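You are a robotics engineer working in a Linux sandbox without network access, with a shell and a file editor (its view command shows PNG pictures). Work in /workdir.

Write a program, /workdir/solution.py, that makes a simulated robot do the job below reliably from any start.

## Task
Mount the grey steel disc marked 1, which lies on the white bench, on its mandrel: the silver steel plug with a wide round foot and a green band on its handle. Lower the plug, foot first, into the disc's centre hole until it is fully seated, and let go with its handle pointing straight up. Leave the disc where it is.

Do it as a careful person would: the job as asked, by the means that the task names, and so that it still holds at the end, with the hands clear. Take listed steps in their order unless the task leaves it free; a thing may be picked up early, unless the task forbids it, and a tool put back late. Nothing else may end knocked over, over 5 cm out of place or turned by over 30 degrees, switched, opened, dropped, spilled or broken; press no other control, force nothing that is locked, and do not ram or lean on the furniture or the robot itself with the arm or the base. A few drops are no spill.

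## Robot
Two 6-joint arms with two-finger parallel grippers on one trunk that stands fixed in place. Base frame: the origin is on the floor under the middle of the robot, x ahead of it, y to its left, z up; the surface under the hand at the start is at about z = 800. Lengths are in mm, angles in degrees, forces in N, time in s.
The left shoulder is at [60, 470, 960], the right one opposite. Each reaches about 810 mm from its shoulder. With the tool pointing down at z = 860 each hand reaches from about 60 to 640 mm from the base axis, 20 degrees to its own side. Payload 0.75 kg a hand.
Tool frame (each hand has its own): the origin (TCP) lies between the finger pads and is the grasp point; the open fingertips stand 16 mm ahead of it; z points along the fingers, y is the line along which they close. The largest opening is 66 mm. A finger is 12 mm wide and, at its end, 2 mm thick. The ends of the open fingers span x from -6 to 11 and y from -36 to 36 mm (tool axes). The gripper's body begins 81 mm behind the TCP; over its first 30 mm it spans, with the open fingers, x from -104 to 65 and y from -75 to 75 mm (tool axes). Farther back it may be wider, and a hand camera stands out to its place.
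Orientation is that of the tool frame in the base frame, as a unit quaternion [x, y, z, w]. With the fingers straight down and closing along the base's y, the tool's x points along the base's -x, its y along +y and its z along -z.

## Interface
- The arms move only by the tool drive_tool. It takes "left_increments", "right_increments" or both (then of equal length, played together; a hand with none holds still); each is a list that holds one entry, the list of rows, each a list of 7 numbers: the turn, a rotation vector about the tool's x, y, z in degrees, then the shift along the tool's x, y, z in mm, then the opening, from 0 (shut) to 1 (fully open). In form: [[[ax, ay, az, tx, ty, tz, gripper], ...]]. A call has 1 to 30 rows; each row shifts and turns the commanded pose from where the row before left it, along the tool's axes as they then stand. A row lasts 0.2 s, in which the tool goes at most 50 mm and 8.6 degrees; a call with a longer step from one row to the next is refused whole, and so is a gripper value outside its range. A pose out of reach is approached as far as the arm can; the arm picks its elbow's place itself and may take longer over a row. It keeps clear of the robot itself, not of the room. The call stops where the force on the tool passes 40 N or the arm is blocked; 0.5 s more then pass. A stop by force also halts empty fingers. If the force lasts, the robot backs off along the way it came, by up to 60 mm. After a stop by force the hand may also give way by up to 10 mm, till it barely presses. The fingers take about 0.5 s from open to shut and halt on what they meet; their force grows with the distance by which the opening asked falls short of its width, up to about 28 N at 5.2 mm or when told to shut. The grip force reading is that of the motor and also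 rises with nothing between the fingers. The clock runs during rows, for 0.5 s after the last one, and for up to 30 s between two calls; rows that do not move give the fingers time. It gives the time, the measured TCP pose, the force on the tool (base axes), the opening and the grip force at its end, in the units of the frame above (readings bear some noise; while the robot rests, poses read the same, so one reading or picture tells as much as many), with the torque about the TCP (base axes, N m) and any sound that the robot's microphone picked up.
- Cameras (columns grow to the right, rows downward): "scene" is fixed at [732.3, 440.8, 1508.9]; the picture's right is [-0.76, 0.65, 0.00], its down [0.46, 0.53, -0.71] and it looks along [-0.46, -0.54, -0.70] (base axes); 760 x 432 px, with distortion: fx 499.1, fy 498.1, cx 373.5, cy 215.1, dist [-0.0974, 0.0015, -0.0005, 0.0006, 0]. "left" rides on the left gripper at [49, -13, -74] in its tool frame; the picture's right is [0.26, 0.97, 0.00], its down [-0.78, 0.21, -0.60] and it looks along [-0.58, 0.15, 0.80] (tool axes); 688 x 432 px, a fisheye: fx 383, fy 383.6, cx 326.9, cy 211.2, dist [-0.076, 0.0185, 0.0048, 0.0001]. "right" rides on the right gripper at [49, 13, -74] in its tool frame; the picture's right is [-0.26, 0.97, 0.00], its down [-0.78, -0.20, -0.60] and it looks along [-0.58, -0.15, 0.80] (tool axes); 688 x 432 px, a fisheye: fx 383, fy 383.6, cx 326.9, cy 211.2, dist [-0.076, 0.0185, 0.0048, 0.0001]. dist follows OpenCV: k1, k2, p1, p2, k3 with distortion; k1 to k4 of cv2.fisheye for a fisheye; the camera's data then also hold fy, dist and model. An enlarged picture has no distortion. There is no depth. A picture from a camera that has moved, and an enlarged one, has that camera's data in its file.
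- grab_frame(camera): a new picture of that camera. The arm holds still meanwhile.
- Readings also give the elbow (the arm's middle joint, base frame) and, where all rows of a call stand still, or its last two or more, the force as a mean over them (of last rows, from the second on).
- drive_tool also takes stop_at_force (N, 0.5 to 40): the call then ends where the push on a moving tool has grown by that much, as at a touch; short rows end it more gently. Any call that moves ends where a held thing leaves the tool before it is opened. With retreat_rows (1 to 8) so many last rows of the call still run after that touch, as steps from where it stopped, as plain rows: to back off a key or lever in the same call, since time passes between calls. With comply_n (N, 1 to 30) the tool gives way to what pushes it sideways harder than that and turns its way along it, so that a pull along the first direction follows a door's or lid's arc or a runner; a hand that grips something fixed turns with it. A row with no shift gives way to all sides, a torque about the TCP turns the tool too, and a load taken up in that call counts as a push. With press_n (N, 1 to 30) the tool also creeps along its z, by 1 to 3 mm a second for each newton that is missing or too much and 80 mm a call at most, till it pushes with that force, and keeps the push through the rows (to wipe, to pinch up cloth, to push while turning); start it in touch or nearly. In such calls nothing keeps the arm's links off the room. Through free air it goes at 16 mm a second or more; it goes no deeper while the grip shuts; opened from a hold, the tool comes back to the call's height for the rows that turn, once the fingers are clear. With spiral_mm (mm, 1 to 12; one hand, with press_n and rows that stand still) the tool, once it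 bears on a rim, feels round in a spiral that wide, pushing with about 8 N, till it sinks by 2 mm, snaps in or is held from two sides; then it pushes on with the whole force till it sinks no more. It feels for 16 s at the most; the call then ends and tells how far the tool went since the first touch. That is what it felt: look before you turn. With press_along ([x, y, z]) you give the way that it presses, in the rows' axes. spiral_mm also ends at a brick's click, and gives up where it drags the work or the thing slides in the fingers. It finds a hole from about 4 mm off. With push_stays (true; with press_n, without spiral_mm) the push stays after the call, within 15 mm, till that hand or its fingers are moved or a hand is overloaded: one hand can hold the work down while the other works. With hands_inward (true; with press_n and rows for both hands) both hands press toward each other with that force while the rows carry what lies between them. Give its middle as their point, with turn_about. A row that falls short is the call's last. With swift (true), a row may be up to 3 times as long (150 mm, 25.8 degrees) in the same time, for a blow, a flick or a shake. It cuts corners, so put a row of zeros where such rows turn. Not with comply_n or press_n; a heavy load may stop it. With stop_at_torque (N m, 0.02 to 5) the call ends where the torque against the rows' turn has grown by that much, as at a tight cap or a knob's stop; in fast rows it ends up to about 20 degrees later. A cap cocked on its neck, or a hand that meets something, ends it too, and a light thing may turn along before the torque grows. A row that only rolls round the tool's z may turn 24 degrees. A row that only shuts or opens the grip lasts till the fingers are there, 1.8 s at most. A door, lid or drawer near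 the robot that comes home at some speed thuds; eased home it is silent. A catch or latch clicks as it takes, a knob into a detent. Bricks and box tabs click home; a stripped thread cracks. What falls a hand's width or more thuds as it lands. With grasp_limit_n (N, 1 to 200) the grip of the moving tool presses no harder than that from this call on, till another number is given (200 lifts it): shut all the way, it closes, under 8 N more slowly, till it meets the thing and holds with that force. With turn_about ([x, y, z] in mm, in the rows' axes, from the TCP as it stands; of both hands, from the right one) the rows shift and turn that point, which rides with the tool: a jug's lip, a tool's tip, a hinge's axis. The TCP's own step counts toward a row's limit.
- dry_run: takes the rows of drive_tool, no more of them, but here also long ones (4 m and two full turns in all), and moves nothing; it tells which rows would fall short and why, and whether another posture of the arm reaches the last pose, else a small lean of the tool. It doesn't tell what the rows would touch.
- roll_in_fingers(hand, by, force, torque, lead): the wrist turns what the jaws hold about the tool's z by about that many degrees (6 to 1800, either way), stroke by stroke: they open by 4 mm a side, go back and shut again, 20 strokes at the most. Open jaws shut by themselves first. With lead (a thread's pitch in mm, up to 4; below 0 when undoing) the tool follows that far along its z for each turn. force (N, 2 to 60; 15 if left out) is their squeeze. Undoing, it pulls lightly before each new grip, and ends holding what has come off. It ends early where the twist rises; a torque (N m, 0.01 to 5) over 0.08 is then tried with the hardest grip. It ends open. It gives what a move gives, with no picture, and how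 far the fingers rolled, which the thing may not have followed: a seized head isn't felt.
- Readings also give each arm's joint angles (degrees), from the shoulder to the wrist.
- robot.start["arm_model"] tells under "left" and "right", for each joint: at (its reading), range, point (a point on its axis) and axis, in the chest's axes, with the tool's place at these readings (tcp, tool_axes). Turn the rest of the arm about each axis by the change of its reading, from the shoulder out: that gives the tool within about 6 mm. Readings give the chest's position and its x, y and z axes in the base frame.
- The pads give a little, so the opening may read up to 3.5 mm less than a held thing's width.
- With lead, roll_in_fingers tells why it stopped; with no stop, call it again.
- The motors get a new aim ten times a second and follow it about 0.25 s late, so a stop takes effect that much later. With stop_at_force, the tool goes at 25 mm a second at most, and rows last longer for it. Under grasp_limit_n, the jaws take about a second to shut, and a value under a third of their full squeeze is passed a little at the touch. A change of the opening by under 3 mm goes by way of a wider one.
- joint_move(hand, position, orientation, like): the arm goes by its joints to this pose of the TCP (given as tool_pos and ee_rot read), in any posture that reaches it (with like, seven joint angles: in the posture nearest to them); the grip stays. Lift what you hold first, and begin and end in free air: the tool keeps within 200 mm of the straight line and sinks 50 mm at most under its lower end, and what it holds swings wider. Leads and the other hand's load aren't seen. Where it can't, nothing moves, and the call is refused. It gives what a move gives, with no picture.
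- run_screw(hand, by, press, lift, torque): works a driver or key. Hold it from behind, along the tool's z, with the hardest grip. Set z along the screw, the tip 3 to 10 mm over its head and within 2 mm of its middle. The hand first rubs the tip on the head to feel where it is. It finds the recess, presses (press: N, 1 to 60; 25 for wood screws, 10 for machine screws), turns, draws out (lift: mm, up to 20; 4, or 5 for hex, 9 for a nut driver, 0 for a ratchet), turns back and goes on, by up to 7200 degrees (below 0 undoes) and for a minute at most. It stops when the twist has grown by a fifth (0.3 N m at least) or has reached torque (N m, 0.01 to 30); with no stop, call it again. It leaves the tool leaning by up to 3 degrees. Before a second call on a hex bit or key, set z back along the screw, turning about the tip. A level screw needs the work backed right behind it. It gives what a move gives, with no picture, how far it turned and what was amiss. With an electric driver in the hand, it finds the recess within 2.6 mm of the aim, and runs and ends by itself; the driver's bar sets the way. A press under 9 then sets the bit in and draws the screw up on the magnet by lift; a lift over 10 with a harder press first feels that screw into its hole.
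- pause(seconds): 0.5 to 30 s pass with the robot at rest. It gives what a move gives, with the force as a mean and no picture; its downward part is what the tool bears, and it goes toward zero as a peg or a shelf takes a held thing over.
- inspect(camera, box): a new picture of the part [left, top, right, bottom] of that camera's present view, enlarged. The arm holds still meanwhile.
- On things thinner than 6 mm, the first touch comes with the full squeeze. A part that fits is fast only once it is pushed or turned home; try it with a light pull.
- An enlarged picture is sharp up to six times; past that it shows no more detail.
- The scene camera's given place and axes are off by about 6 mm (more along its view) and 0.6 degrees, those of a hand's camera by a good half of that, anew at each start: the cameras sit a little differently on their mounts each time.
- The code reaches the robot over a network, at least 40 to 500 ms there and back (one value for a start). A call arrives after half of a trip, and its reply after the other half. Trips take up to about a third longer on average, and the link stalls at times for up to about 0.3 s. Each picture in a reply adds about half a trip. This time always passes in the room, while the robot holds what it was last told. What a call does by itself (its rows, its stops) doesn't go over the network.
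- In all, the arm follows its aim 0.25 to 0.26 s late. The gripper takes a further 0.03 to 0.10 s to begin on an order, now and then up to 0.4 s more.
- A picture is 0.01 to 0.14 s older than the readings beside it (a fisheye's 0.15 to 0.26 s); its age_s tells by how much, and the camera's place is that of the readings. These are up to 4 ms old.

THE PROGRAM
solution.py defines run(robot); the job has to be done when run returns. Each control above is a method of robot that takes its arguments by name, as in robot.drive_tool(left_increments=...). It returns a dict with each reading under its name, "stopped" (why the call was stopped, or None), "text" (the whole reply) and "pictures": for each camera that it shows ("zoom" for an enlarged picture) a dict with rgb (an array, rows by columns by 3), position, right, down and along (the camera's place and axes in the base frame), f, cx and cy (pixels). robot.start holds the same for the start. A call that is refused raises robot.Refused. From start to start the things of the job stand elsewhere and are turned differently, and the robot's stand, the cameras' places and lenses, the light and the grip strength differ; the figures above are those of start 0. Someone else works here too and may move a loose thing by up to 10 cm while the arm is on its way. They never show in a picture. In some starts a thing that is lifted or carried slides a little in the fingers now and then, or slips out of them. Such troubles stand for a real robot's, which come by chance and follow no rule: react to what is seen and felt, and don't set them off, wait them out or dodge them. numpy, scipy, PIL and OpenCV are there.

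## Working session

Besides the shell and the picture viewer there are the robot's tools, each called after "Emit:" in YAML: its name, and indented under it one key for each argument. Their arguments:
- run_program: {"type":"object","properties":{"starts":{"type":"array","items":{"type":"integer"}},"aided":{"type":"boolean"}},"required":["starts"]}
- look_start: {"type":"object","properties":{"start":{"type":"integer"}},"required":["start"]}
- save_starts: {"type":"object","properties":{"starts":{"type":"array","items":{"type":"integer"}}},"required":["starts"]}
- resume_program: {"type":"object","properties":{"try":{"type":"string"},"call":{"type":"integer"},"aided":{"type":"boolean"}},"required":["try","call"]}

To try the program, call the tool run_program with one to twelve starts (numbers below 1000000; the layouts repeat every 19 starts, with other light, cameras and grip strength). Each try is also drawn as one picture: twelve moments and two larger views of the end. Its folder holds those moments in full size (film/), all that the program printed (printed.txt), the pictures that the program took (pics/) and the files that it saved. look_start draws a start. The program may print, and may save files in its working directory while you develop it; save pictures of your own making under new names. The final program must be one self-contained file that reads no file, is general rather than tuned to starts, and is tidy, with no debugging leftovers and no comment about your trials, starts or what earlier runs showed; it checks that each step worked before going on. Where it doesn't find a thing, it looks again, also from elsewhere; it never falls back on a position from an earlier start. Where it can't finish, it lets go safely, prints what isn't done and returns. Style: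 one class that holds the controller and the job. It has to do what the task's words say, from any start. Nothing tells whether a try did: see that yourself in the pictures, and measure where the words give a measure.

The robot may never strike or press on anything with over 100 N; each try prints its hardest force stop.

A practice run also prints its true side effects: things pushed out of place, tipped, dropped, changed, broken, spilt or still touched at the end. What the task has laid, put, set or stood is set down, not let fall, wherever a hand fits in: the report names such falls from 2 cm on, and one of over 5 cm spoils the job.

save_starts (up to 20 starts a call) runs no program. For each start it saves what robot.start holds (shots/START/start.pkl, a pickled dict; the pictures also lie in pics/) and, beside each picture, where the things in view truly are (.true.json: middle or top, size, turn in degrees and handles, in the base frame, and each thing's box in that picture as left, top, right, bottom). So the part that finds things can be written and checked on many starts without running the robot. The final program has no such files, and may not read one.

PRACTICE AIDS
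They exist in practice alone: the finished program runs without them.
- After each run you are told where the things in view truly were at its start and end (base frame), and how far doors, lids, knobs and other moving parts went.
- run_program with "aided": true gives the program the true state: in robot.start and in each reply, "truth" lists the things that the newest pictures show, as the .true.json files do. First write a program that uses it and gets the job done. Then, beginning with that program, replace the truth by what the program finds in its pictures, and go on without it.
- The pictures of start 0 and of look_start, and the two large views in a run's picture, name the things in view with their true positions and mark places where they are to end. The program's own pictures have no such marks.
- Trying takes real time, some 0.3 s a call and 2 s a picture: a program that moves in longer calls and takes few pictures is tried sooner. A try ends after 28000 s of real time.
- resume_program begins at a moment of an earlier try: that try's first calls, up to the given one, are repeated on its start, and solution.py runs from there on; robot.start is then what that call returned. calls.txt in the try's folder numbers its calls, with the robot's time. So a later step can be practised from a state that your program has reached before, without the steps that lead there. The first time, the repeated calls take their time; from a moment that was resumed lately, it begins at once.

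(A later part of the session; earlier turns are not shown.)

Emit:
run_program:
  starts: [199,200,206,196,191,193,192,198,204,205,201,195]
  aided: true

```text
start 199: the program ran to its end; ended at 101 s after 73 calls; force stops 0; side effects: none; picture: runs/025_start199/film.png
truly, at the start (base frame, mm): bore plug middle [501.0, -97.0, 857.0], turned 122.0 degrees; bore of disc one top [529.0, 136.0, 800.0], turned 45.0 degrees; lot card middle [380.0, -790.0, 801.0]; lot card middle [380.0, -630.0, 800.0]; rubber stamp middle [480.0, -800.0, 837.0], turned -90.0 degrees; ink pad middle [500.0, -640.0, 808.0], turned 0.0 degrees; steel disc middle [529.0, 136.0, 809.0], turned 78.0 degrees; demagnetiser start key middle [609.0, -764.0, 840.0], slid to -0.0 (shut 0.0, open 4.0); demagnetiser switch middle [609.0, -611.0, 839.0], turned to 8.0 degrees (shut 8.0, open -8.0); press ram middle [582.0, -1000.0, 956.0], slid to 0.0 (shut 0.0, open 45.0)
truly, at the end (base frame, mm): bore plug middle [529.0, 136.0, 857.0], turned 157.0 degrees; bore of disc one top [529.0, 136.0, 800.0], turned 45.0 degrees; lot card middle [380.0, -630.0, 800.0]; ink pad middle [500.0, -640.0, 808.0], turned 0.0 degrees; steel disc middle [529.0, 136.0, 809.0], turned 78.0 degrees; demagnetiser switch middle [609.0, -611.0, 839.0], turned to 8.0 degrees (shut 8.0, open -8.0)
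truly, parts that move: demagnetiser start key slides from 0 (shut) to 4 (open) mm: -0 at the start, -0 to -0 on the way, -0 at the end; demagnetiser switch turns from 8 (shut) to -8 (open) degrees: 8 at the start, 8 to 8 on the way, 8 at the end; press ram slides from 0 (shut) to 45 (open) mm: 0 at the start, 0 to 0 on the way, 0 at the end
PICK right 25
HANDOVER
PICK left 42.0
SEAT
The foot is 1.3 mm above the bottom, 1.1 mm off centre, leaning 0.2 degrees.
Done: the plug is seated in the disc marked 1.

start 200: the program ran to its end; ended at 129 s after 75 calls; force stops 0; side effects: none; picture: runs/025_start200/film.png
truly, at the start (base frame, mm): bore plug middle [479.0, -217.0, 857.0], turned -111.0 degrees; bore of disc one top [509.0, 85.0, 800.0], turned -75.0 degrees; steel disc middle [509.0, 85.0, 809.0], turned -42.0 degrees
truly, at the end (base frame, mm): bore plug middle [509.0, 85.0, 857.0], turned -62.0 degrees; bore of disc one top [509.0, 85.0, 800.0], turned -75.0 degrees; lot card middle [330.0, -680.0, 800.0]; ink pad middle [450.0, -690.0, 808.0], turned 0.0 degrees; demagnetiser switch middle [560.0, -661.0, 839.0], turned to 8.0 degrees (shut 8.0, open -8.0); steel disc middle [509.0, 85.0, 809.0], turned -42.0 degrees
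truly, parts that move: demagnetiser switch turns from 8 (shut) to -8 (open) degrees: 8 at the start, 8 to 8 on the way, 8 at the end
PICK right 24.8
HANDOVER
PICK left 42.0
SEAT
The foot is 0.7 mm above the bottom, 0.6 mm off centre, leaning 0.2 degrees.
Done: the plug is seated in the disc marked 1.

start 206: the program ran to its end; ended at 112 s after 68 calls; force stops 2, the hardest at 40 N; side effects: none; picture: runs/025_start206/film.png
truly, at the start (base frame, mm): bore plug middle [530.0, -115.0, 857.0], turned -106.0 degrees; bore of disc one top [523.0, 125.0, 800.0], turned -53.0 degrees; lot card middle [330.0, -790.0, 801.0]; rubber stamp middle [430.0, -800.0, 837.0], turned -90.0 degrees; lot card middle [330.0, -630.0, 800.0]; ink pad middle [450.0, -640.0, 808.0], turned 0.0 degrees; demagnetiser start key middle [559.0, -764.0, 840.0], slid to -0.0 (shut 0.0, open 4.0); lot letter wheel middle [503.0, -1000.0, 926.0], turned to -60.0 degrees (shut -60.0, open 60.0); demagnetiser switch middle [559.0, -611.0, 839.0], turned to 8.0 degrees (shut 8.0, open -8.0); press ram middle [532.0, -1000.0, 956.0], slid to 0.0 (shut 0.0, open 45.0); steel disc middle [523.0, 125.0, 809.0], turned -19.0 degrees; press lever middle [533.0, -1058.0, 1189.0], turned to -0.0 degrees (shut 0.0, open 100.0); demagnetiser middle [675.0, -696.0, 845.0], turned -90.0 degrees
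truly, at the end (base frame, mm): bore plug middle [523.0, 125.0, 857.0], turned -69.0 degrees; bore of disc one top [523.0, 125.0, 800.0], turned -53.0 degrees; lot card middle [330.0, -630.0, 800.0]; ink pad middle [450.0, -640.0, 808.0], turned 0.0 degrees; steel disc middle [523.0, 125.0, 809.0], turned -20.0 degrees
truly, parts that move: demagnetiser start key slides from 0 (shut) to 4 (open) mm: -0 at the start, -0 to -0 on the way, -0 at the end; lot letter wheel turns from -60 (shut) to 60 (open) degrees: -60 at the start, -60 to -60 on the way, -60 at the end; demagnetiser switch turns from 8 (shut) to -8 (open) degrees: 8 at the start, 8 to 8 on the way, 8 at the end; press ram slides from 0 (shut) to 45 (open) mm: 0 at the start, 0 to 0 on the way, 0 at the end; press lever turns from 0 (shut) to 100 (open) degrees: -0 at the start, -0 to -0 on the way, -0 at the end
PICK right 42.0
HANDOVER
   STOP drive_tool stopped in row 4 (right hand): the force on the tool passed its limit at 40 N (the reading [[2.0, 1.4, 1.7], [-2.4, -2.9, -1.8]] bore=[530.0, -120.0, 859.0]/1 stee=[864.0, -239.0, 828.0]/0
Trouble: stopped in row 4 (right hand): the force on the tool passed its limit at 40 N (the readings are from after the stop); the commanded pose is now the measured one.
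HANDOVER
   STOP drive_tool stopped in row 4 (right hand): the force on the tool passed its limit at 40 N (the reading [[2.3, 0.8, 1.8], [1.3, 0.2, -2.1]] bore=[527.0, -122.0, 858.0]/1 stee=[864.0, -239.0, 828.0]/0
Trouble: stopped in row 4 (right hand): the force on the tool passed its limit at 40 N (the readings are from after the stop); the commanded pose is now the measured one.
HANDOVER
PICK left 42.0
SEAT
The foot is 0.5 mm above the bottom, 0.5 mm off centre, leaning 0.3 degrees.
Done: the plug is seated in the disc marked 1.

start 196: the program ran to its end; ended at 82 s after 58 calls; force stops 0; side effects: none; picture: runs/025_start196/film.png
truly, at the start (base frame, mm): bore plug middle [581.0, 5.0, 857.0], turned -21.0 degrees; bore of disc one top [394.0, 197.0, 800.0], turned 103.0 degrees; steel disc middle [394.0, 197.0, 809.0], turned 136.0 degrees
truly, at the end (base frame, mm): bore plug middle [394.0, 197.0, 857.0], turned -23.0 degrees; bore of disc one top [394.0, 197.0, 800.0], turned 103.0 degrees; steel disc middle [394.0, 197.0, 809.0], turned 136.0 degrees; lot card middle [330.0, -630.0, 800.0]; ink pad middle [450.0, -640.0, 808.0], turned 0.0 degrees; demagnetiser switch middle [559.0, -611.0, 839.0], turned to 8.0 degrees (shut 8.0, open -8.0)
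truly, parts that move: demagnetiser switch turns from 8 (shut) to -8 (open) degrees: 8 at the start, 8 to 8 on the way, 8 at the end
PICK left 50
HANDOVER
PICK left 26.9
SEAT
The foot is 0.5 mm above the bottom, 0.4 mm off centre, leaning 0.3 degrees.
Done: the plug is seated in the disc marked 1.

start 191: the program ran to its end; ended at 55 s after 42 calls; force stops 0; side effects: none; picture: runs/025_start191/film.png
truly, at the start (base frame, mm): bore plug middle [407.0, 35.0, 857.0], turned -158.0 degrees; bore of disc one top [452.0, 293.0, 800.0], turned -141.0 degrees; steel disc middle [452.0, 293.0, 809.0], turned -108.0 degrees
truly, at the end (base frame, mm): bore plug middle [452.0, 293.0, 857.0], turned -126.0 degrees; bore of disc one top [452.0, 293.0, 800.0], turned -141.0 degrees; steel disc middle [452.0, 293.0, 809.0], turned -108.0 degrees; lot card middle [380.0, -580.0, 800.0]; ink pad middle [500.0, -590.0, 808.0], turned 0.0 degrees; demagnetiser switch middle [609.0, -561.0, 839.0], turned to 8.0 degrees (shut 8.0, open -8.0); lot card middle [380.0, -740.0, 801.0]
truly, parts that move: demagnetiser switch turns from 8 (shut) to -8 (open) degrees: 8 at the start, 8 to 8 on the way, 8 at the end
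PICK left 25.2
SEAT
The foot is 1.1 mm above the bottom, 0.9 mm off centre, leaning 0.2 degrees.
Done: the plug is seated in the disc marked 1.

start 193: the program ran to its end; ended at 101 s after 60 calls; force stops 0; side effects: none; picture: runs/025_start193/film.png
truly, at the start (base frame, mm): bore plug middle [452.0, -60.0, 857.0], turned -46.0 degrees; bore of disc one top [423.0, 244.0, 800.0], turned -162.0 degrees; lot card middle [380.0, -630.0, 800.0]; lot card middle [380.0, -790.0, 801.0]; rubber stamp middle [480.0, -800.0, 837.0], turned -90.0 degrees; ink pad middle [500.0, -640.0, 808.0], turned 0.0 degrees; steel disc middle [423.0, 244.0, 809.0], turned -129.0 degrees; demagnetiser start key middle [609.0, -764.0, 840.0], slid to -0.0 (shut 0.0, open 4.0); demagnetiser switch middle [609.0, -611.0, 839.0], turned to 8.0 degrees (shut 8.0, open -8.0); lot letter wheel middle [553.0, -1000.0, 926.0], turned to -60.0 degrees (shut -60.0, open 60.0); press ram middle [582.0, -1000.0, 956.0], slid to 0.0 (shut 0.0, open 45.0); demagnetiser middle [725.0, -696.0, 845.0], turned -90.0 degrees
truly, at the end (base frame, mm): bore plug middle [423.0, 244.0, 857.0], turned -5.0 degrees; bore of disc one top [423.0, 244.0, 800.0], turned -162.0 degrees; steel disc middle [423.0, 244.0, 809.0], turned -129.0 degrees; lot card middle [380.0, -630.0, 800.0]; ink pad middle [500.0, -640.0, 808.0], turned 0.0 degrees; demagnetiser switch middle [609.0, -611.0, 839.0], turned to 8.0 degrees (shut 8.0, open -8.0)
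truly, parts that move: demagnetiser start key slides from 0 (shut) to 4 (open) mm: -0 at the start, -0 to -0 on the way, -0 at the end; demagnetiser switch turns from 8 (shut) to -8 (open) degrees: 8 at the start, 8 to 8 on the way, 8 at the end; lot letter wheel turns from -60 (shut) to 60 (open) degrees: -60 at the start, -60 to -60 on the way, -60 at the end; press ram slides from 0 (shut) to 45 (open) mm: 0 at the start, 0 to 0 on the way, 0 at the end
PICK right 20
HANDOVER
PICK left 25.0
SEAT
The foot is 0.7 mm above the bottom, 0.6 mm off centre, leaning 0.3 degrees.
Done: the plug is seated in the disc marked 1.

start 192: the program ran to its end; ended at 51 s after 34 calls; force stops 0; side effects: none; picture: runs/025_start192/film.png
truly, at the start (base frame, mm): bore plug middle [387.0, 9.0, 857.0], turned -124.0 degrees; bore of disc one top [558.0, 245.0, 800.0], turned -115.0 degrees; steel disc middle [558.0, 245.0, 809.0], turned -82.0 degrees
truly, at the end (base frame, mm): bore plug middle [558.0, 245.0, 857.0], turned -96.0 degrees; bore of disc one top [558.0, 245.0, 800.0], turned -115.0 degrees; lot card middle [330.0, -630.0, 800.0]; steel disc middle [558.0, 245.0, 809.0], turned -82.0 degrees; ink pad middle [450.0, -640.0, 808.0], turned 0.0 degrees
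truly, parts that move: demagnetiser switch turns from 8 (shut) to -8 (open) degrees: 8 at the start, 8 to 8 on the way, 8 at the end
PICK left 39.6
SEAT
The foot is -0.1 mm above the bottom, 0.3 mm off centre, leaning 0.7 degrees.
Done: the plug is seated in the disc marked 1.

start 198: the program ran to its end; ended at 78 s after 58 calls; force stops 1, the hardest at 40 N; side effects: none; picture: runs/025_start198/film.png
truly, at the start (base frame, mm): bore plug middle [411.0, -5.0, 857.0], turned -50.0 degrees; bore of disc one top [422.0, 164.0, 800.0], turned 41.0 degrees; steel disc middle [422.0, 164.0, 809.0], turned 74.0 degrees
truly, at the end (base frame, mm): bore plug middle [422.0, 164.0, 857.0], turned -36.0 degrees; bore of disc one top [422.0, 164.0, 800.0], turned 41.0 degrees; steel disc middle [422.0, 164.0, 809.0], turned 74.0 degrees; lot card middle [330.0, -630.0, 800.0]; ink pad middle [450.0, -640.0, 808.0], turned 0.0 degrees; demagnetiser switch middle [559.0, -611.0, 839.0], turned to 8.0 degrees (shut 8.0, open -8.0)
truly, parts that move: demagnetiser switch turns from 8 (shut) to -8 (open) degrees: 8 at the start, 8 to 8 on the way, 8 at the end
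PICK left 42.0
SEAT
Trouble: the arm does not lift the plug this far out.
SEAT
   STOP drive_tool stopped in row 2 (left hand): the force on the tool passed its limit at 40 N (the readings [[-2.1, 2.5, -1.4], [2.1, -0.4, 2.9]] bore=[406.0, -5.0, 860.0]/3 stee=[422.0, 164.0, 809.0]/0
Trouble: stopped in row 2 (left hand): the force on the tool passed its limit at 40 N (the readings are from after the stop); the commanded pose is now the measured one.
HANDOVER
PICK left 26.8
SEAT
The foot is 0.5 mm above the bottom, 0.5 mm off centre, leaning 0.3 degrees.
Done: the plug is seated in the disc marked 1.

start 204: the program ran to its end; ended at 334 s after 187 calls; force stops 0; side effects: none; picture: runs/025_start204/film.png
truly, at the start (base frame, mm): bore plug middle [517.0, -186.0, 857.0], turned -102.0 degrees; bore of disc one top [442.0, 212.0, 800.0], turned 136.0 degrees; steel disc middle [442.0, 212.0, 809.0], turned 169.0 degrees
truly, at the end (base frame, mm): bore plug middle [442.0, 212.0, 857.0], turned -43.0 degrees; bore of disc one top [442.0, 212.0, 800.0], turned 136.0 degrees; steel disc middle [442.0, 212.0, 809.0], turned 169.0 degrees; lot card middle [380.0, -630.0, 800.0]; ink pad middle [500.0, -640.0, 808.0], turned 0.0 degrees
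truly, parts that move: demagnetiser switch turns from 8 (shut) to -8 (open) degrees: 8 at the start, 8 to 8 on the way, 8 at the end
PICK right 20
HANDOVER
PICK left 26.2
SEAT
   STOP drive_tool stopped in row 9 (left hand): the held thing left the tool; the commanded pose is now the  [[-8.8, 8.8, -1.7], [-4.7, -0.7, -1.7]] bore=[375.0, 19.0, 821.0]/99 stee=[442.0, 212.0, 809.0]/0
Trouble: stopped in row 9 (left hand): the held thing left the tool; the commanded pose is now the measured one.
STANDUP (array([388.6,  72.4, 832.6]), array([-0.3, -0.9, -0.2]))
   STOP drive_tool stopped in row 8 (left hand): the held thing left the tool; the commanded pose is now the  [[-7.5, 8.2, -2.3], [-0.2, -0.2, -0.2]] bore=[374.0, 20.0, 821.0]/99 stee=[442.0, 212.0, 809.0]/0
Trouble: stopped in row 8 (left hand): the held thing left the tool; the commanded pose is now the measured one.
STANDUP (array([387.5,  74.5, 832. ]), array([-0.3, -0.9, -0.2]))
STANDUP (array([389. ,  70.4, 832.7]), array([-0.3, -0.9, -0.2]))
STANDUP (array([389.7,  70.7, 832.7]), array([-0.3, -0.9, -0.2]))
STANDUP (array([389.4,  68.7, 832.7]), array([-0.3, -0.9, -0.2]))
PICK left 20.0
SEAT
The foot is 0.8 mm above the bottom, 0.6 mm off centre, leaning 0.2 degrees.
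Done: the plug is seated in the disc marked 1.

start 205: the program ran to its end; ended at 91 s after 56 calls; force stops 0; side effects: none; picture: runs/025_start205/film.png
truly, at the start (base frame, mm): bore plug middle [581.0, 50.0, 857.0], turned -100.0 degrees; bore of disc one top [465.0, 289.0, 800.0], turned -19.0 degrees; lot card middle [380.0, -630.0, 800.0]; ink pad middle [500.0, -640.0, 808.0], turned 0.0 degrees; lot card middle [380.0, -790.0, 801.0]; rubber stamp middle [480.0, -800.0, 837.0], turned -90.0 degrees; demagnetiser switch middle [610.0, -611.0, 839.0], turned to 8.0 degrees (shut 8.0, open -8.0); steel disc middle [465.0, 289.0, 809.0], turned 14.0 degrees; demagnetiser start key middle [609.0, -764.0, 840.0], slid to -0.0 (shut 0.0, open 4.0); demagnetiser middle [725.0, -696.0, 845.0], turned -90.0 degrees; press ram middle [582.0, -1000.0, 956.0], slid to 0.0 (shut 0.0, open 45.0)
truly, at the end (base frame, mm): bore plug middle [465.0, 289.0, 857.0], turned -83.0 degrees; bore of disc one top [465.0, 289.0, 800.0], turned -19.0 degrees; steel disc middle [465.0, 289.0, 809.0], turned 14.0 degrees; lot card middle [380.0, -630.0, 800.0]; ink pad middle [500.0, -640.0, 808.0], turned 0.0 degrees; demagnetiser switch middle [610.0, -611.0, 839.0], turned to 8.0 degrees (shut 8.0, open -8.0)
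truly, parts that move: demagnetiser switch turns from 8 (shut) to -8 (open) degrees: 8 at the start, 8 to 8 on the way, 8 at the end; demagnetiser start key slides from 0 (shut) to 4 (open) mm: -0 at the start, -0 to -0 on the way, -0 at the end; press ram slides from 0 (shut) to 45 (open) mm: 0 at the start, 0 to 0 on the way, 0 at the end
PICK left 45
HANDOVER
PICK left 27.9
SEAT
The foot is 0.4 mm above the bottom, 0.3 mm off centre, leaning 0.3 degrees.
Done: the plug is seated in the disc marked 1.

start 201: the program ran to its end; ended at 96 s after 62 calls; force stops 0; side effects: none; picture: runs/025_start201/film.png
truly, at the start (base frame, mm): bore plug middle [560.0, -102.0, 857.0], turned 103.0 degrees; bore of disc one top [497.0, 179.0, 800.0], turned -103.0 degrees; rubber stamp middle [430.0, -750.0, 837.0], turned -90.0 degrees; lot card middle [330.0, -740.0, 801.0]; lot card middle [330.0, -580.0, 800.0]; ink pad middle [450.0, -590.0, 808.0], turned 0.0 degrees; lot letter wheel middle [504.0, -950.0, 926.0], turned to -60.0 degrees (shut -60.0, open 60.0); press ram middle [532.0, -950.0, 956.0], slid to 0.0 (shut 0.0, open 45.0); demagnetiser start key middle [559.0, -714.0, 840.0], slid to -0.0 (shut 0.0, open 4.0); press lever middle [534.0, -1008.0, 1189.0], turned to -0.0 degrees (shut 0.0, open 100.0); steel disc middle [497.0, 179.0, 809.0], turned -70.0 degrees; demagnetiser middle [675.0, -646.0, 845.0], turned -90.0 degrees
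truly, at the end (base frame, mm): bore plug middle [497.0, 179.0, 857.0], turned 143.0 degrees; bore of disc one top [497.0, 179.0, 800.0], turned -103.0 degrees; lot card middle [330.0, -580.0, 800.0]; ink pad middle [450.0, -590.0, 808.0], turned 0.0 degrees; demagnetiser switch middle [560.0, -561.0, 839.0], turned to 8.0 degrees (shut 8.0, open -8.0); steel disc middle [497.0, 179.0, 809.0], turned -70.0 degrees; lot card middle [330.0, -740.0, 801.0]; rubber stamp middle [430.0, -750.0, 837.0], turned -90.0 degrees
truly, parts that move: lot letter wheel turns from -60 (shut) to 60 (open) degrees: -60 at the start, -60 to -60 on the way, -60 at the end; press ram slides from 0 (shut) to 45 (open) mm: 0 at the start, 0 to 0 on the way, 0 at the end; demagnetiser start key slides from 0 (shut) to 4 (open) mm: -0 at the start, -0 to -0 on the way, -0 at the end; press lever turns from 0 (shut) to 100 (open) degrees: -0 at the start, -0 to -0 on the way, -0 at the end; demagnetiser switch turns from 8 (shut) to -8 (open) degrees: 8 at the start, 8 to 8 on the way, 8 at the end
PICK right 25
HANDOVER
PICK left 23.2
SEAT
The foot is 0.5 mm above the bottom, 0.4 mm off centre, leaning 0.3 degrees.
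Done: the plug is seated in the disc marked 1.

start 195: the program ran to its end; ended at 140 s after 73 calls; force stops 0; side effects: none; picture: runs/025_start195/film.png
truly, at the start (base frame, mm): bore plug middle [595.0, -98.0, 857.0], turned 98.0 degrees; bore of disc one top [461.0, 95.0, 800.0], turned 108.0 degrees; steel disc middle [461.0, 95.0, 809.0], turned 141.0 degrees
truly, at the end (base frame, mm): bore plug middle [461.0, 95.0, 857.0], turned 136.0 degrees; bore of disc one top [461.0, 95.0, 800.0], turned 108.0 degrees; lot card middle [380.0, -680.0, 800.0]; steel disc middle [461.0, 95.0, 809.0], turned 141.0 degrees
PICK right 40
HANDOVER
PICK left 39.4
SEAT
Trouble: the plug has slid in the fingers.
PICK left 42.0
SEAT
The foot is 0.7 mm above the bottom, 0.5 mm off centre, leaning 0.3 degrees.
Done: the plug is seated in the disc marked 1.
```

```bash
cd /workdir; for s in 206 198; do echo == $s; awk '/^PICK/{f=1} f' runs/025_start$s/dbg.txt | grep -v "^   disc\|hold\|^   plug\|^Trouble: st" | sed 's/stee=.*//' | cut -c1-190 | head -24; done
```

```text
== 206
PICK right 42.0 (62.0,) (array([ 526.8, -127.4,  801. ]), array([-0.,  0.,  1.]))
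 c10 t=13.8 mv r [ 411.7 -210.5  980. ] d=231 err [-1.3  0.6  0.5] [-0.   0.   0.9] lead [ 0.1  0.2 -0.1 -0.6 -0.3  0.8] q3,5=121,22 F[-0.1, 1.0, 6.8] w66.1 
 c12 t=16.9 mv r [ 491.8 -163.8  925.2] d=110 err [-0.1  0.  -2.4] [-0.1  0.  -2.9] lead [-0.1 -0.2 -1.  -0.4  0.1  0.7] q3,5=105,18 F[-11.9, -8.1, 1.1] w66.1 
 c14 t=20.2 mv r [ 535.7 -128.6  862. ] d=83 err [ 0.7 -0.5 -0.8] [-0.2 -0.4 -2.8] lead [ 0.1 -0.2 -1.   0.6  0.2 -0.4] q3,5=93,14 F[-12.1, -9.1, 3.7] w66.1 
 c16 grip right 0.0 23.4 32.8 [ 535.4 -126.4  861.3] twist [ 2.  -1.6 -1.8] 2.9
HANDOVER
   PLACE ('right', array([ 534.3, -127.5,  800. ])) [355.  15. 800.] [542, 568]
 c18 t=25.2 mv r [ 535.4 -126.4  874.3] d=13 err [-0.4 -1.  -9.4] [-0.5  0.7 -0.3] lead [ 0.2 -5.4 -1.1 -0.6 -0.3  0.8] q3,5=92,16 F[10.9, 7.3, -23.1] w23.4 
   STOP drive_tool stopped in row 4 (right hand): the force on the tool passed its limit at 40 N (the reading [[2.0, 1.4, 1.7], [-2.4, -2.9, -1.8]] bore=[530.0, -120.0, 859.0]/1 
HANDOVER
   PLACE ('right', array([ 531.1, -130.5,  802. ])) [355.  15. 800.] [542, 568]
   STOP drive_tool stopped in row 4 (right hand): the force on the tool passed its limit at 40 N (the reading [[2.3, 0.8, 1.8], [1.3, 0.2, -2.1]] bore=[527.0, -122.0, 858.0]/1 
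HANDOVER
   PLACE ('right', array([ 528.2, -133.3,  801.2])) [355.  15. 800.] [542, 568]
 c25 t=32.9 mv r [ 529.4 -132.2  874.3] d=12 err [-0.2  1.4  7.7] [ 0.7 -0.3 -0.1] lead [-0.  -4.1 -0.3 -0.8 -0.8  0.7] q3,5=94,16 F[15.3, 12.7, -16.3] w23.4 
 c26 t=34.2 mv r [ 529.4 -132.2  874.3] d=8 err [-0.5  0.7  0.9] [0.2 0.1 0. ] lead [-0.  -1.  -0.7 -0.6 -0.7  0.6] q3,5=94,16 F[-9.0, -5.6, -1.7] w23.4 
 c28 t=38.4 mv r [441.3 -56.4 874.3] d=115 err [-0.9 -0.8  1.1] [-0.1 -0.1  0. ] lead [ 0.1 -4.  -0.5  0.4 -0.5 -0.6] q3,5=98,15 F[8.2, 7.1, -16.5] w23.4 
 c30 t=42.5 mv r [353.2  18.2 874.2] d=115 err [ 0.8 -0.2  0.3] [ 0.3 -0.1 -0.3] lead [ 0.1 -1.  -1.3  0.9  0.1 -0.8] q3,5=96,15 F[-8.5, -16.4, -4.4] w23.4 
 c32 t=45.7 mv r [354.1  18.4 849.6] d=25 err [ 0.2  2.9 11.4] [ 1.  -0.6  0.8] lead [-0.   0.  -0.3 -1.1 -0.6  1.3] q3,5=97,12 F[-6.3, -10.5, 8.5] w23.4 T
 c33 grip right 1.0 66.0 0.0 [355.5  21.6 858.4] twist [ 2.  -1.6 -1.8] 2.9
 c34 t=50.8 mv r [355.5  21.6 980. ] d=122 err [0.5 1.4 0.6] [ 0.4 -0.  -0.2] lead [-0.  -2.6 -0.9  0.   0.3 -0.1] q3,5=88,30 F[0.6, 2.4, -9.0] w66.0 
PICK left 42.0 (62.0,) (array([357. ,  19.5, 799.4]), array([-0., -0.,  1.]))
 c35 t=54.4 mv r [ 299.8 -389.9 1069.9] d=426 err [ 1.7  0.5 -2.1] [0.2 0.2 0.4] lead [ 0.1 -1.6 -0.9 -0.3  0.4  0.3] q3,5=108,92 F[4.2, 2.3, -6.8] w66.0 
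 c36 t=58.0 mv l [277.1 135.6 980. ] d=272 err [-0.6  1.3 -1.8] [ 0.1  0.5 -1.3] lead [ 0.3 -0.2 -0.3 -1.  -0.4  0.8] q3,5=129,22 F[0.2, 0.8, 6.6] w66.1 
== 198
PICK left 42.0 (62.0,) (array([403.2,   1.2, 802.7]), array([-0., -0.,  1.]))
 c6 t=5.0 mv r [ 300.  -390.  1070.1] d=315 err [ 1.3  1.4 -0.9] [-0.1 -0.   0.1] lead [-0.4 -1.5  0.2  0.   0.3 -0.5] q3,5=109,91 F[12.5, 5.5, 4.9] w65.9 
 c8 t=9.5 mv l [319.1 115.4 980. ] d=101 err [ 0.5 -1.2  1.8] [0. 0. 0.] lead [-0.3 -0.3  0.5  0.9 -0.7 -1.2] q3,5=120,22 F[0.0, -2.2, 8.1] w65.8 
 c10 t=12.4 mv l [370.3  29.7 925.2] d=114 err [ 0.5 -0.3  1.6] [-0.2 -0.1 -2.3] lead [ 0.1 -0.1 -0.9 -0.1 -0.1 -0.1] q3,5=103,18 F[-8.8, 13.3, -0.9] w65.8 
 c12 t=15.6 mv l [402.7 -16.6 862. ] d=86 err [-0.3  0.6 -1.2] [-0.2  0.  -2. ] lead [ 0.1 -0.2 -1.2  1.   0.2 -1.1] q3,5=91,14 F[-8.7, 15.0, 3.2] w65.8 
 c14 grip left 0.0 23.3 30.1 [404.1 -16.7 861.7] twist [ 1.5 -0.5 -1.3] 2.2
SEAT
 c15 t=20.1 mv l [404.1 -16.7 892.7] d=31 err [ -1.    2.1 -27.3] [ 2.   1.3 -0.1] lead [-0.  -7.3 -1.1 -0.  -0.2  0.2] q3,5=89,19 F[12.2, -17.8, -31.5] w23.3 
Trouble: the arm does not lift the plug this far out.
SEAT
   STOP drive_tool stopped in row 2 (left hand): the force on the tool passed its limit at 40 N (the readings [[-2.1, 2.5, -1.4], [2.1, -0.4, 2.9]] bore=[406.0, -5.0, 860.0]/3 
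HANDOVER
   PLACE ('left', array([398.7, -10.3, 802.9])) [330.  15. 800.] [529, 555]
 c19 t=25.2 mv l [331.6  13.2 861.7] d=76 err [0.1 1.8 0.2] [0.1 0.1 0.4] lead [ 0.2 -2.6 -0.   0.  -0.4  0. ] q3,5=108,7 F[9.7, -16.2, -8.1] w23.3 T
 c21 t=27.5 mv l [331.6  14.8 849.8] d=12 err [ 1.  -1.8 12.1] [-1.2 -0.6 -0.1] lead [-0.1  0.9  0.1  1.  -0.2 -1.3] q3,5=109,5 F[-1.6, 2.1, 13.7] w23.3 T
 c22 grip left 1.0 66.1 0.0 [330.6  15.1 851.9] twist [ 1.5 -0.5 -1.3] 2.2
 c23 t=32.1 mv l [330.6  15.1 980. ] d=128 err [ 1.2 -0.7  3.1] [-0.3 -0.3  0.5] lead [-0.1 -2.3 -0.9  0.8  0.  -0.9] q3,5=100,26 F[-0.1, 1.1, -10.4] w66.1 
PICK left 26.793914517308192 (62.0,) (array([329.6,  12.1, 800.1]), array([-0.,  0.,  1.]))
 c24 t=34.0 mv l [268.1 116.8 980. ] d=121 err [-0.6  0.3 -1.7] [0.4 0.2 0.1] lead [-0.  -2.   0.3  0.1 -0.3 -0. ] q3,5=115,41 F[9.6, -13.0, -0.9] w66.1 
 c26 t=36.7 mv l [316.   48.6 937.8] d=93 err [0.9 0.4 1.1] [-0.3  0.1  0.3] lead [-0.  -0.  -1.  -0.3  0.1  0.2] q3,5=100,40 F[-8.8, 13.5, -1.6] w66.1 
 c28 t=39.9 mv l [335.2  16.3 862. ] d=86 err [ 1.1  0.6 -0.6] [ 0.1 -0.2 -0.4] lead [-0.  -0.2 -1.   0.4 -0.1 -0.6] q3,5=95,31 F[-7.4, 14.7, 2.9] w66.1 
 c30 t=41.5 mv l [333.3  15.8 862. ] d=3 err [-0.3  2.9 -2.5] [ 0.4  0.2 -0.6] lead [ 0.2 -2.4 -0.1 -0.1 -0.2  0.2] q3,5=96,31 F[8.8, -13.3, -6.1] w66.1 
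 c32 t=43.2 mv l [333.2  16.1 862. ] d=3 err [ 0.2  0.9 -0.4] [ 0.1  0.1 -0.3] lead [ 0.1 -1.3 -1.   0.  -0.1  0. ] q3,5=96,31 F[-1.2, 4.8, -2.2] w66.1 
 c33 grip left 0.0 23.6 30.4 [333.9  16.6 861.9] twist [ 1.8 -0.5 -1.5] 1.7
```

```bash
cd /workdir; awk '/^SEAT/{f=1} f' runs/025_start204/dbg.txt | grep -v "^   disc\|^Trouble: st" | sed 's/stee=.*//' | cut -c1-180 | head -64
```

```text
SEAT
 c37 t=64.7 mv l [374.9  29.3 894.1] d=31 err [ 0.  -0.4  1.6] [ 0.1 -0.1 -0.3] lead [ 0.1 -4.2 -0.8 -0.  -0.5  0.1] q3,5=90,39 F[0.6, 0.2, -18.2] w23.3 
   plug v14_c38.jpg (array([376.2,  30.4, 832.6]), array([-0.5, -0.2]), '157/0.92') bore=[381.0, 28.0, 890.0]/0 
      hold [28.1  1.7 56.5] [-25.   -0.3]
 c39 t=68.6 mv l [405.9 119.9 894.1] d=96 err [ -8.7 -12.5  15.1] [-2.3 -0.6 -0.8] lead [-1.5 -2.2  0.  -1.2 -0.  -0.4] q3,5=103,33 F[7.4, -20.9, -0.3] w23.7 
   plug v15_c40.jpg (array([399.9,  94.3, 802.5]), array([-0.9,  7.5]), '145/0.84') bore=[404.0, 101.0, 860.0]/8 
      hold [40.  -4.3 99.8] [-21.3   3.1]
 c41 t=71.8 mv l [398.9  93.3 938.5] d=33 err [-1.3  0.3  0.9] [-0.1  0.1  0.1] lead [ 0.1 -0.9 -1.  -0.2 -0.3  0.1] q3,5=92,49 F[-12.3, 17.5, -9.7] w23.2 
   plug v16_c42.jpg (array([403.5,  96. , 831.4]), array([-2.5, -0.8]), '149/0.87') bore=[405.0, 94.0, 888.0]/3 
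      hold [ 38.2   0.3 101.3] [-20.3   0.6]
   STOP drive_tool stopped in row 9 (left hand): the held thing left the tool; the commanded pose is now the  [[-8.8, 8.8, -1.7], [-4.7, -0.7, -1.7]] bore=[375.0, 19.0, 821.0]/99 
 c45 t=77.5 mv l [417.7 155.7 980. ] d=28 err [-0.8  0.1 -0.5] [-0.1  0.  -0.3] lead [ 0.1 -2.1 -1.  -0.1  0.2  0.1] q3,5=96,52 F[0.6, -1.3, -8.8] w0.0 
 c46 grip left 1.0 66.0 0.0 [416.8 155.6 980.5] twist [ 1.2  0.4 -0.6] -4.7
   plug v17_c48.jpg (array([388.6,  72.4, 832.6]), array([-18.6, -53.4]), '163/0.82') bore=[375.0, 19.0, 821.0]/99 
STANDUP (array([388.6,  72.4, 832.6]), array([-0.3, -0.9, -0.2]))
 c49 t=85.0 mv l [360.8  87.7 960. ] d=90 err [-0.7 -1.1 -0.5] [ 0.1 -0.2 -0.3] lead [-0.1 -0.2 -0.8  0.4  0.1 -0.2] q3,5=84,68 F[-9.2, 10.6, -3.1] w66.0 
   plug v18_c50.jpg (array([394.3,  78.3, 829.5]), array([-19.7, -52.8]), '138/0.81') bore=[375.0, 19.0, 821.0]/99 
 c51 t=88.9 mv l [372.3  19.3 878.5] d=106 err [-0.5  0.8 -0.4] [ 0.4 -0.1  0.1] lead [-0.1 -0.1 -1.   0.6 -0.1 -0.2] q3,5=73,61 F[-12.4, 16.6, 1.1] w66.0 
   plug v19_c52.jpg (array([395.1,  75.6, 829.9]), array([-20. , -52.8]), '112/0.73') bore=[375.0, 19.0, 821.0]/99 
 c53 t=92.5 mv l [369.3   7.3 852.2] d=29 err [ 0.3  1.5 -0.5] [ 0.4 -0.1 -0. ] lead [-0.  -0.1 -0.9  0.6 -0.3 -0.5] q3,5=72,59 F[-12.2, 16.5, 2.5] w66.0 
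   plug v20_c54.jpg (array([395.3,  74.8, 830.4]), array([-20. , -52.8]), '105/0.78') bore=[375.0, 19.0, 821.0]/99 
 c55 t=94.7 mv l [368.7   4.6 847.1] d=6 err [ 0.7  1.7 -1.2] [ 0.5 -0.1 -0.1] lead [ 0.  -0.2 -0.8  0.7 -0.4 -0.5] q3,5=71,59 F[-11.9, 16.4, 2.3] w66.0 
   plug v21_c56.jpg (array([395.2,  74.4, 830.5]), array([-20. , -52.8]), '101/0.80') bore=[375.0, 19.0, 821.0]/99 
 c57 t=97.6 mv l [364.9  -5.3 819. ] d=30 err [ 0.4  2.  -0.5] [0.3 0.2 0.1] lead [ 0.1 -0.2 -0.9  0.3 -0.5 -0.4] q3,5=71,56 F[-10.1, 15.7, 3.1] w66.0 T
 c58 grip left 0.0 23.5 9.2 [365.6  -5.7 818.1] twist [ 1.2  0.4 -0.6] -4.7
   STOP drive_tool stopped in row 8 (left hand): the held thing left the tool; the commanded pose is now the  [[-7.5, 8.2, -2.3], [-0.2, -0.2, -0.2]] bore=[374.0, 20.0, 821.0]/99 
 c61 t=109.6 mv l [366.7   5.9 980. ] d=135 err [ 2.9 -0.7 -0.9] [-0.  -0.3 -0. ] lead [ 0.1 -3.  -0.3  0.2  0.1  0.4] q3,5=56,79 F[-2.1, 2.0, -9.3] w0.0 
 c62 grip left 1.0 65.4 0.1 [369.6   5.3 982.3] twist [ 1.2  0.4 -0.6] -4.7
   plug v22_c64.jpg (array([387.5,  74.5, 832. ]), array([-18.8, -53.4]), '163/0.82') bore=[374.0, 20.0, 821.0]/99 
STANDUP (array([387.5,  74.5, 832. ]), array([-0.3, -0.9, -0.2]))
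 c65 t=114.8 mv l [359.7  89.7 960. ] d=88 err [-1.5  1.9  1. ] [ 0.5 -0.1 -0.3] lead [-0.2 -2.1  0.1  0.6 -0.5 -0.3] q3,5=84,68 F[15.9, -16.0, 2.2] w65.4 
   plug v23_c66.jpg (array([393.6,  80.2, 828.6]), array([-19.9, -52.8]), '137/0.81') bore=[374.0, 20.0, 821.0]/99 
 c67 t=118.6 mv l [371.4  21.3 877.8] d=110 err [ 0.4  3.4 -3.5] [0.4 0.3 0.5] lead [ 0.2 -0.2 -1.2  0.2  0.1  0.1] q3,5=74,61 F[-12.7, 16.5, 0.9] w65.4 
   plug v24_c68.jpg (array([394.4,  77. , 828.5]), array([-20.2, -52.7]), '115/0.74') bore=[374.0, 20.0, 821.0]/99 
 c69 t=122.3 mv l [368.2   8.8 851.3] d=28 err [ 1.7  0.2 -1.8] [ 0.1  0.  -0.1] lead [ 0.3 -0.6 -0.5  0.2 -0.3 -0.1] q3,5=72,59 F[-8.2, 11.4, 3.0] w65.4 
   plug v25_c70.jpg (array([394.2,  76.7, 829.7]), array([-20.2, -52.7]), '104/0.80') bore=[374.0, 20.0, 821.0]/99 
 c71 t=124.4 mv l [367.4   6.6 846.6] d=5 err [ 0.   1.9 -1.2] [ 0.2 -0.1 -0. ] lead [ 0.3 -0.3 -0.3  0.3  0.1  0.4] q3,5=73,58 F[3.9, -2.5, 5.1] w65.4 
   plug v26_c72.jpg (array([394.2,  76.7, 829.6]), array([-20.2, -52.7]), '98/0.78') bore=[374.0, 20.0, 821.0]/99 
 c73 t=127.3 mv l [363.7  -3.  818.3] d=30 err [-2.   0.9 -0.1] [ 0.3 -0.1 -0.3] lead [ 0.  -0.1 -1.1  0.5 -0.2 -0. ] q3,5=72,55 F[-13.1, 16.7, 3.7] w65.4 T
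 c74 grip left 0.0 23.4 9.9 [361.7  -3.8 818.3] twist [ 1.2  0.4 -0.6] -4.7
 c75 t=135.1 mv l [365.5   5.2 848.8] d=32 err [ -2.    1.8 -10.1] [0.9 0.6 0. ] lead [-0.2 -3.5 -0.2  0.1  0.2  0.1] q3,5=73,58 F[9.6, -13.1, -10.8] w23.4 T
 c76 t=137.6 mv l [372.8  23.3 874.2] d=40 err [ -0.6   2.7 -10.5] [0.8 0.7 0. ] lead [-0.  -3.5 -0.3  0.1  0.2 -0.1] q3,5=74,61 F[15.6, -18.4, -7.6] w23.4 T
 c77 t=140.0 mv l [382.8  48.5 891.6] d=37 err [ 0.3  2.7 -9.9] [ 0.9  0.7 -0.1] lead [ 0.1 -3.5 -0.   0.3 -0.1 -0. ] q3,5=77,63 F[15.2, -15.1, -9.2] w23.4 T
 c78 t=142.3 mv l [394.3  77.7 898.7] d=33 err [-2.8 -2.1 -7.1] [ 0.6  0.6 -0.3] lead [-0.5 -3.3  0.2  0.2  0.  -0.4] q3,5=80,63 F[14.3, -16.6, -6.7] w23.4 T
 c79 t=144.7 mv l [406.1 107.5 894.7] d=35 err [-3.9 -6.4  5.5] [-1.   0.1 -0.3] lead [-0.7 -2.   0.3 -0.7 -0.2 -0.3] q3,5=83,63 F[11.2, -14.5, 2.3] w23.7 T
 c80 grip left 1.0 65.4 0.0 [406.2 107.8 897. ] twist [ 1.2  0.4 -0.6] -4.7
 c81 t=149.2 mv l [406.2 107.8 980. ] d=83 err [-0.4  0.8 -3. ] [0.3 0.1 0.4] lead [ 0.  -2.3 -1.2  0.1  0.5 -0.1] q3,5=75,75 F[-1.3, 1.6, -9.1] w65.4 
   plug v27_c83.jpg (array([389. ,  70.4, 832.7]), array([-17.6, -53.8]), '162/0.82') bore=[377.0, 16.0, 821.0]/99 
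STANDUP (array([389. ,  70.4, 832.7]), array([-0.3, -0.9, -0.2]))
 c84 t=152.3 mv l [361.5  85.6 960. ] d=53 err [ 0.3 -0.1  1. ] [ 0.   0.1 -0.1] lead [ 0.3 -2.3  0.2 -0.  -0.4  0.3] q3,5=83,68 F[16.7, -15.1, 1.9] w65.4 
   plug v28_c85.jpg (array([395. ,  75.1, 827.4]), array([-18.9, -53.2]), '136/0.80') bore=[377.0, 16.0, 821.0]/99 
 c86 t=156.2 mv l [373.9  15.7 877. ] d=110 err [ 0.4 -0.7  0.5] [ 0.  -0.3  0. ] lead [ 0.2 -0.4 -0.9  0.4 -0.   0.1] q3,5=72,61 F[-13.1, 16.8, 0.3] w65.4 
   plug v29_c87.jpg (array([395.4,  73.5, 830. ]), array([-19. , -53.1]), '117/0.77') bore=[377.0, 16.0, 821.0]/99 
 c88 t=159.3 mv l [370.8   4.7 852.4] d=27 err [0.4 0.5 0.5] [ 0.  -0.3 -0.3] lead [ 0.2 -0.2 -1.1  0.4  0.   0. ] q3,5=71,59 F[-12.8, 16.5, 2.0] w65.4 
   plug v30_c89.jpg (array([395.3,  71.9, 829.2]), array([-19.1, -53.2]), '100/0.74') bore=[377.0, 16.0, 821.0]/99 
 c90 t=161.3 mv l [369.9   1.2 846.5] d=8 err [ 1.5 -0.6  0.1] [0.  0.1 0.2] lead [ 0.3 -0.6 -0.4  0.1 -0.5  0.1] q3,5=70,59 F[-8.2, 12.9, 2.4] w65.4 
   plug v31_c91.jpg (array([395.6,  72.8, 830.5]), array([-19. , -53.1]), '99/0.82') bore=[377.0, 16.0, 821.0]/99 
 c92 t=164.3 mv l [366.8  -7.5 819. ] d=29 err [-1.9  0.1 -0.7] [ 0.3  0.2 -0.4] lead [ 0.1 -0.6  0.3  0.3 -0.5 -0.2] q3,5=70,56 F[-0.1, 2.9, 4.0] w65.4 T
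 c93 grip left 0.0 23.6 8.0 [364.8  -8.2 817. ] twist [ 1.2  0.4 -0.6] -4.7
 c94 t=172.2 mv l [368.4   0.8 848. ] d=32 err [-1.4  0.9 -9.6] [ 0.6  0.7 -0.2] lead [-0.1 -3.7  0.2 -0.3  0.1  0.5] q3,5=71,58 F[13.7, -19.0, -9.6] w23.6 T
 c95 t=174.8 mv l [375.3  19.  873.9] d=40 err [ -0.7   2.  -11.7] [1.  0.5 0. ] lead [-0.1 -3.7 -0.   0.2  0.3 -0.3] q3,5=73,61 F[15.9, -19.6, -9.0] w23.6 T
 c96 t=177.2 mv l [384.7  44.5 891.7] d=39 err [ -1.6   1.5 -12.4] [1. 1. 0.] lead [-0.1 -3.8 -0.   0.1  0.1 -0.3] q3,5=76,62 F[17.7, -17.8, -8.2] w23.6 T
 c97 t=179.7 mv l [395.7  73.9 899.2] d=37 err [-3.3 -0.3 -8.9] [ 0.6  0.8 -0.3] lead [-0.4 -3.3 -0.1  0.   0.1 -0.1] q3,5=80,63 F[17.7, -18.7, -6.3] w23.6 T
 c98 t=182.0 mv l [406.8 103.9 895.7] d=34 err [-4.6 -6.   3.4] [-0.4  0.5 -0.1] lead [-0.8 -2.3  0.6 -0.4 -0.6 -0.8] q3,5=83,63 F[12.3, -15.7, 0.2] w23.6 T
```

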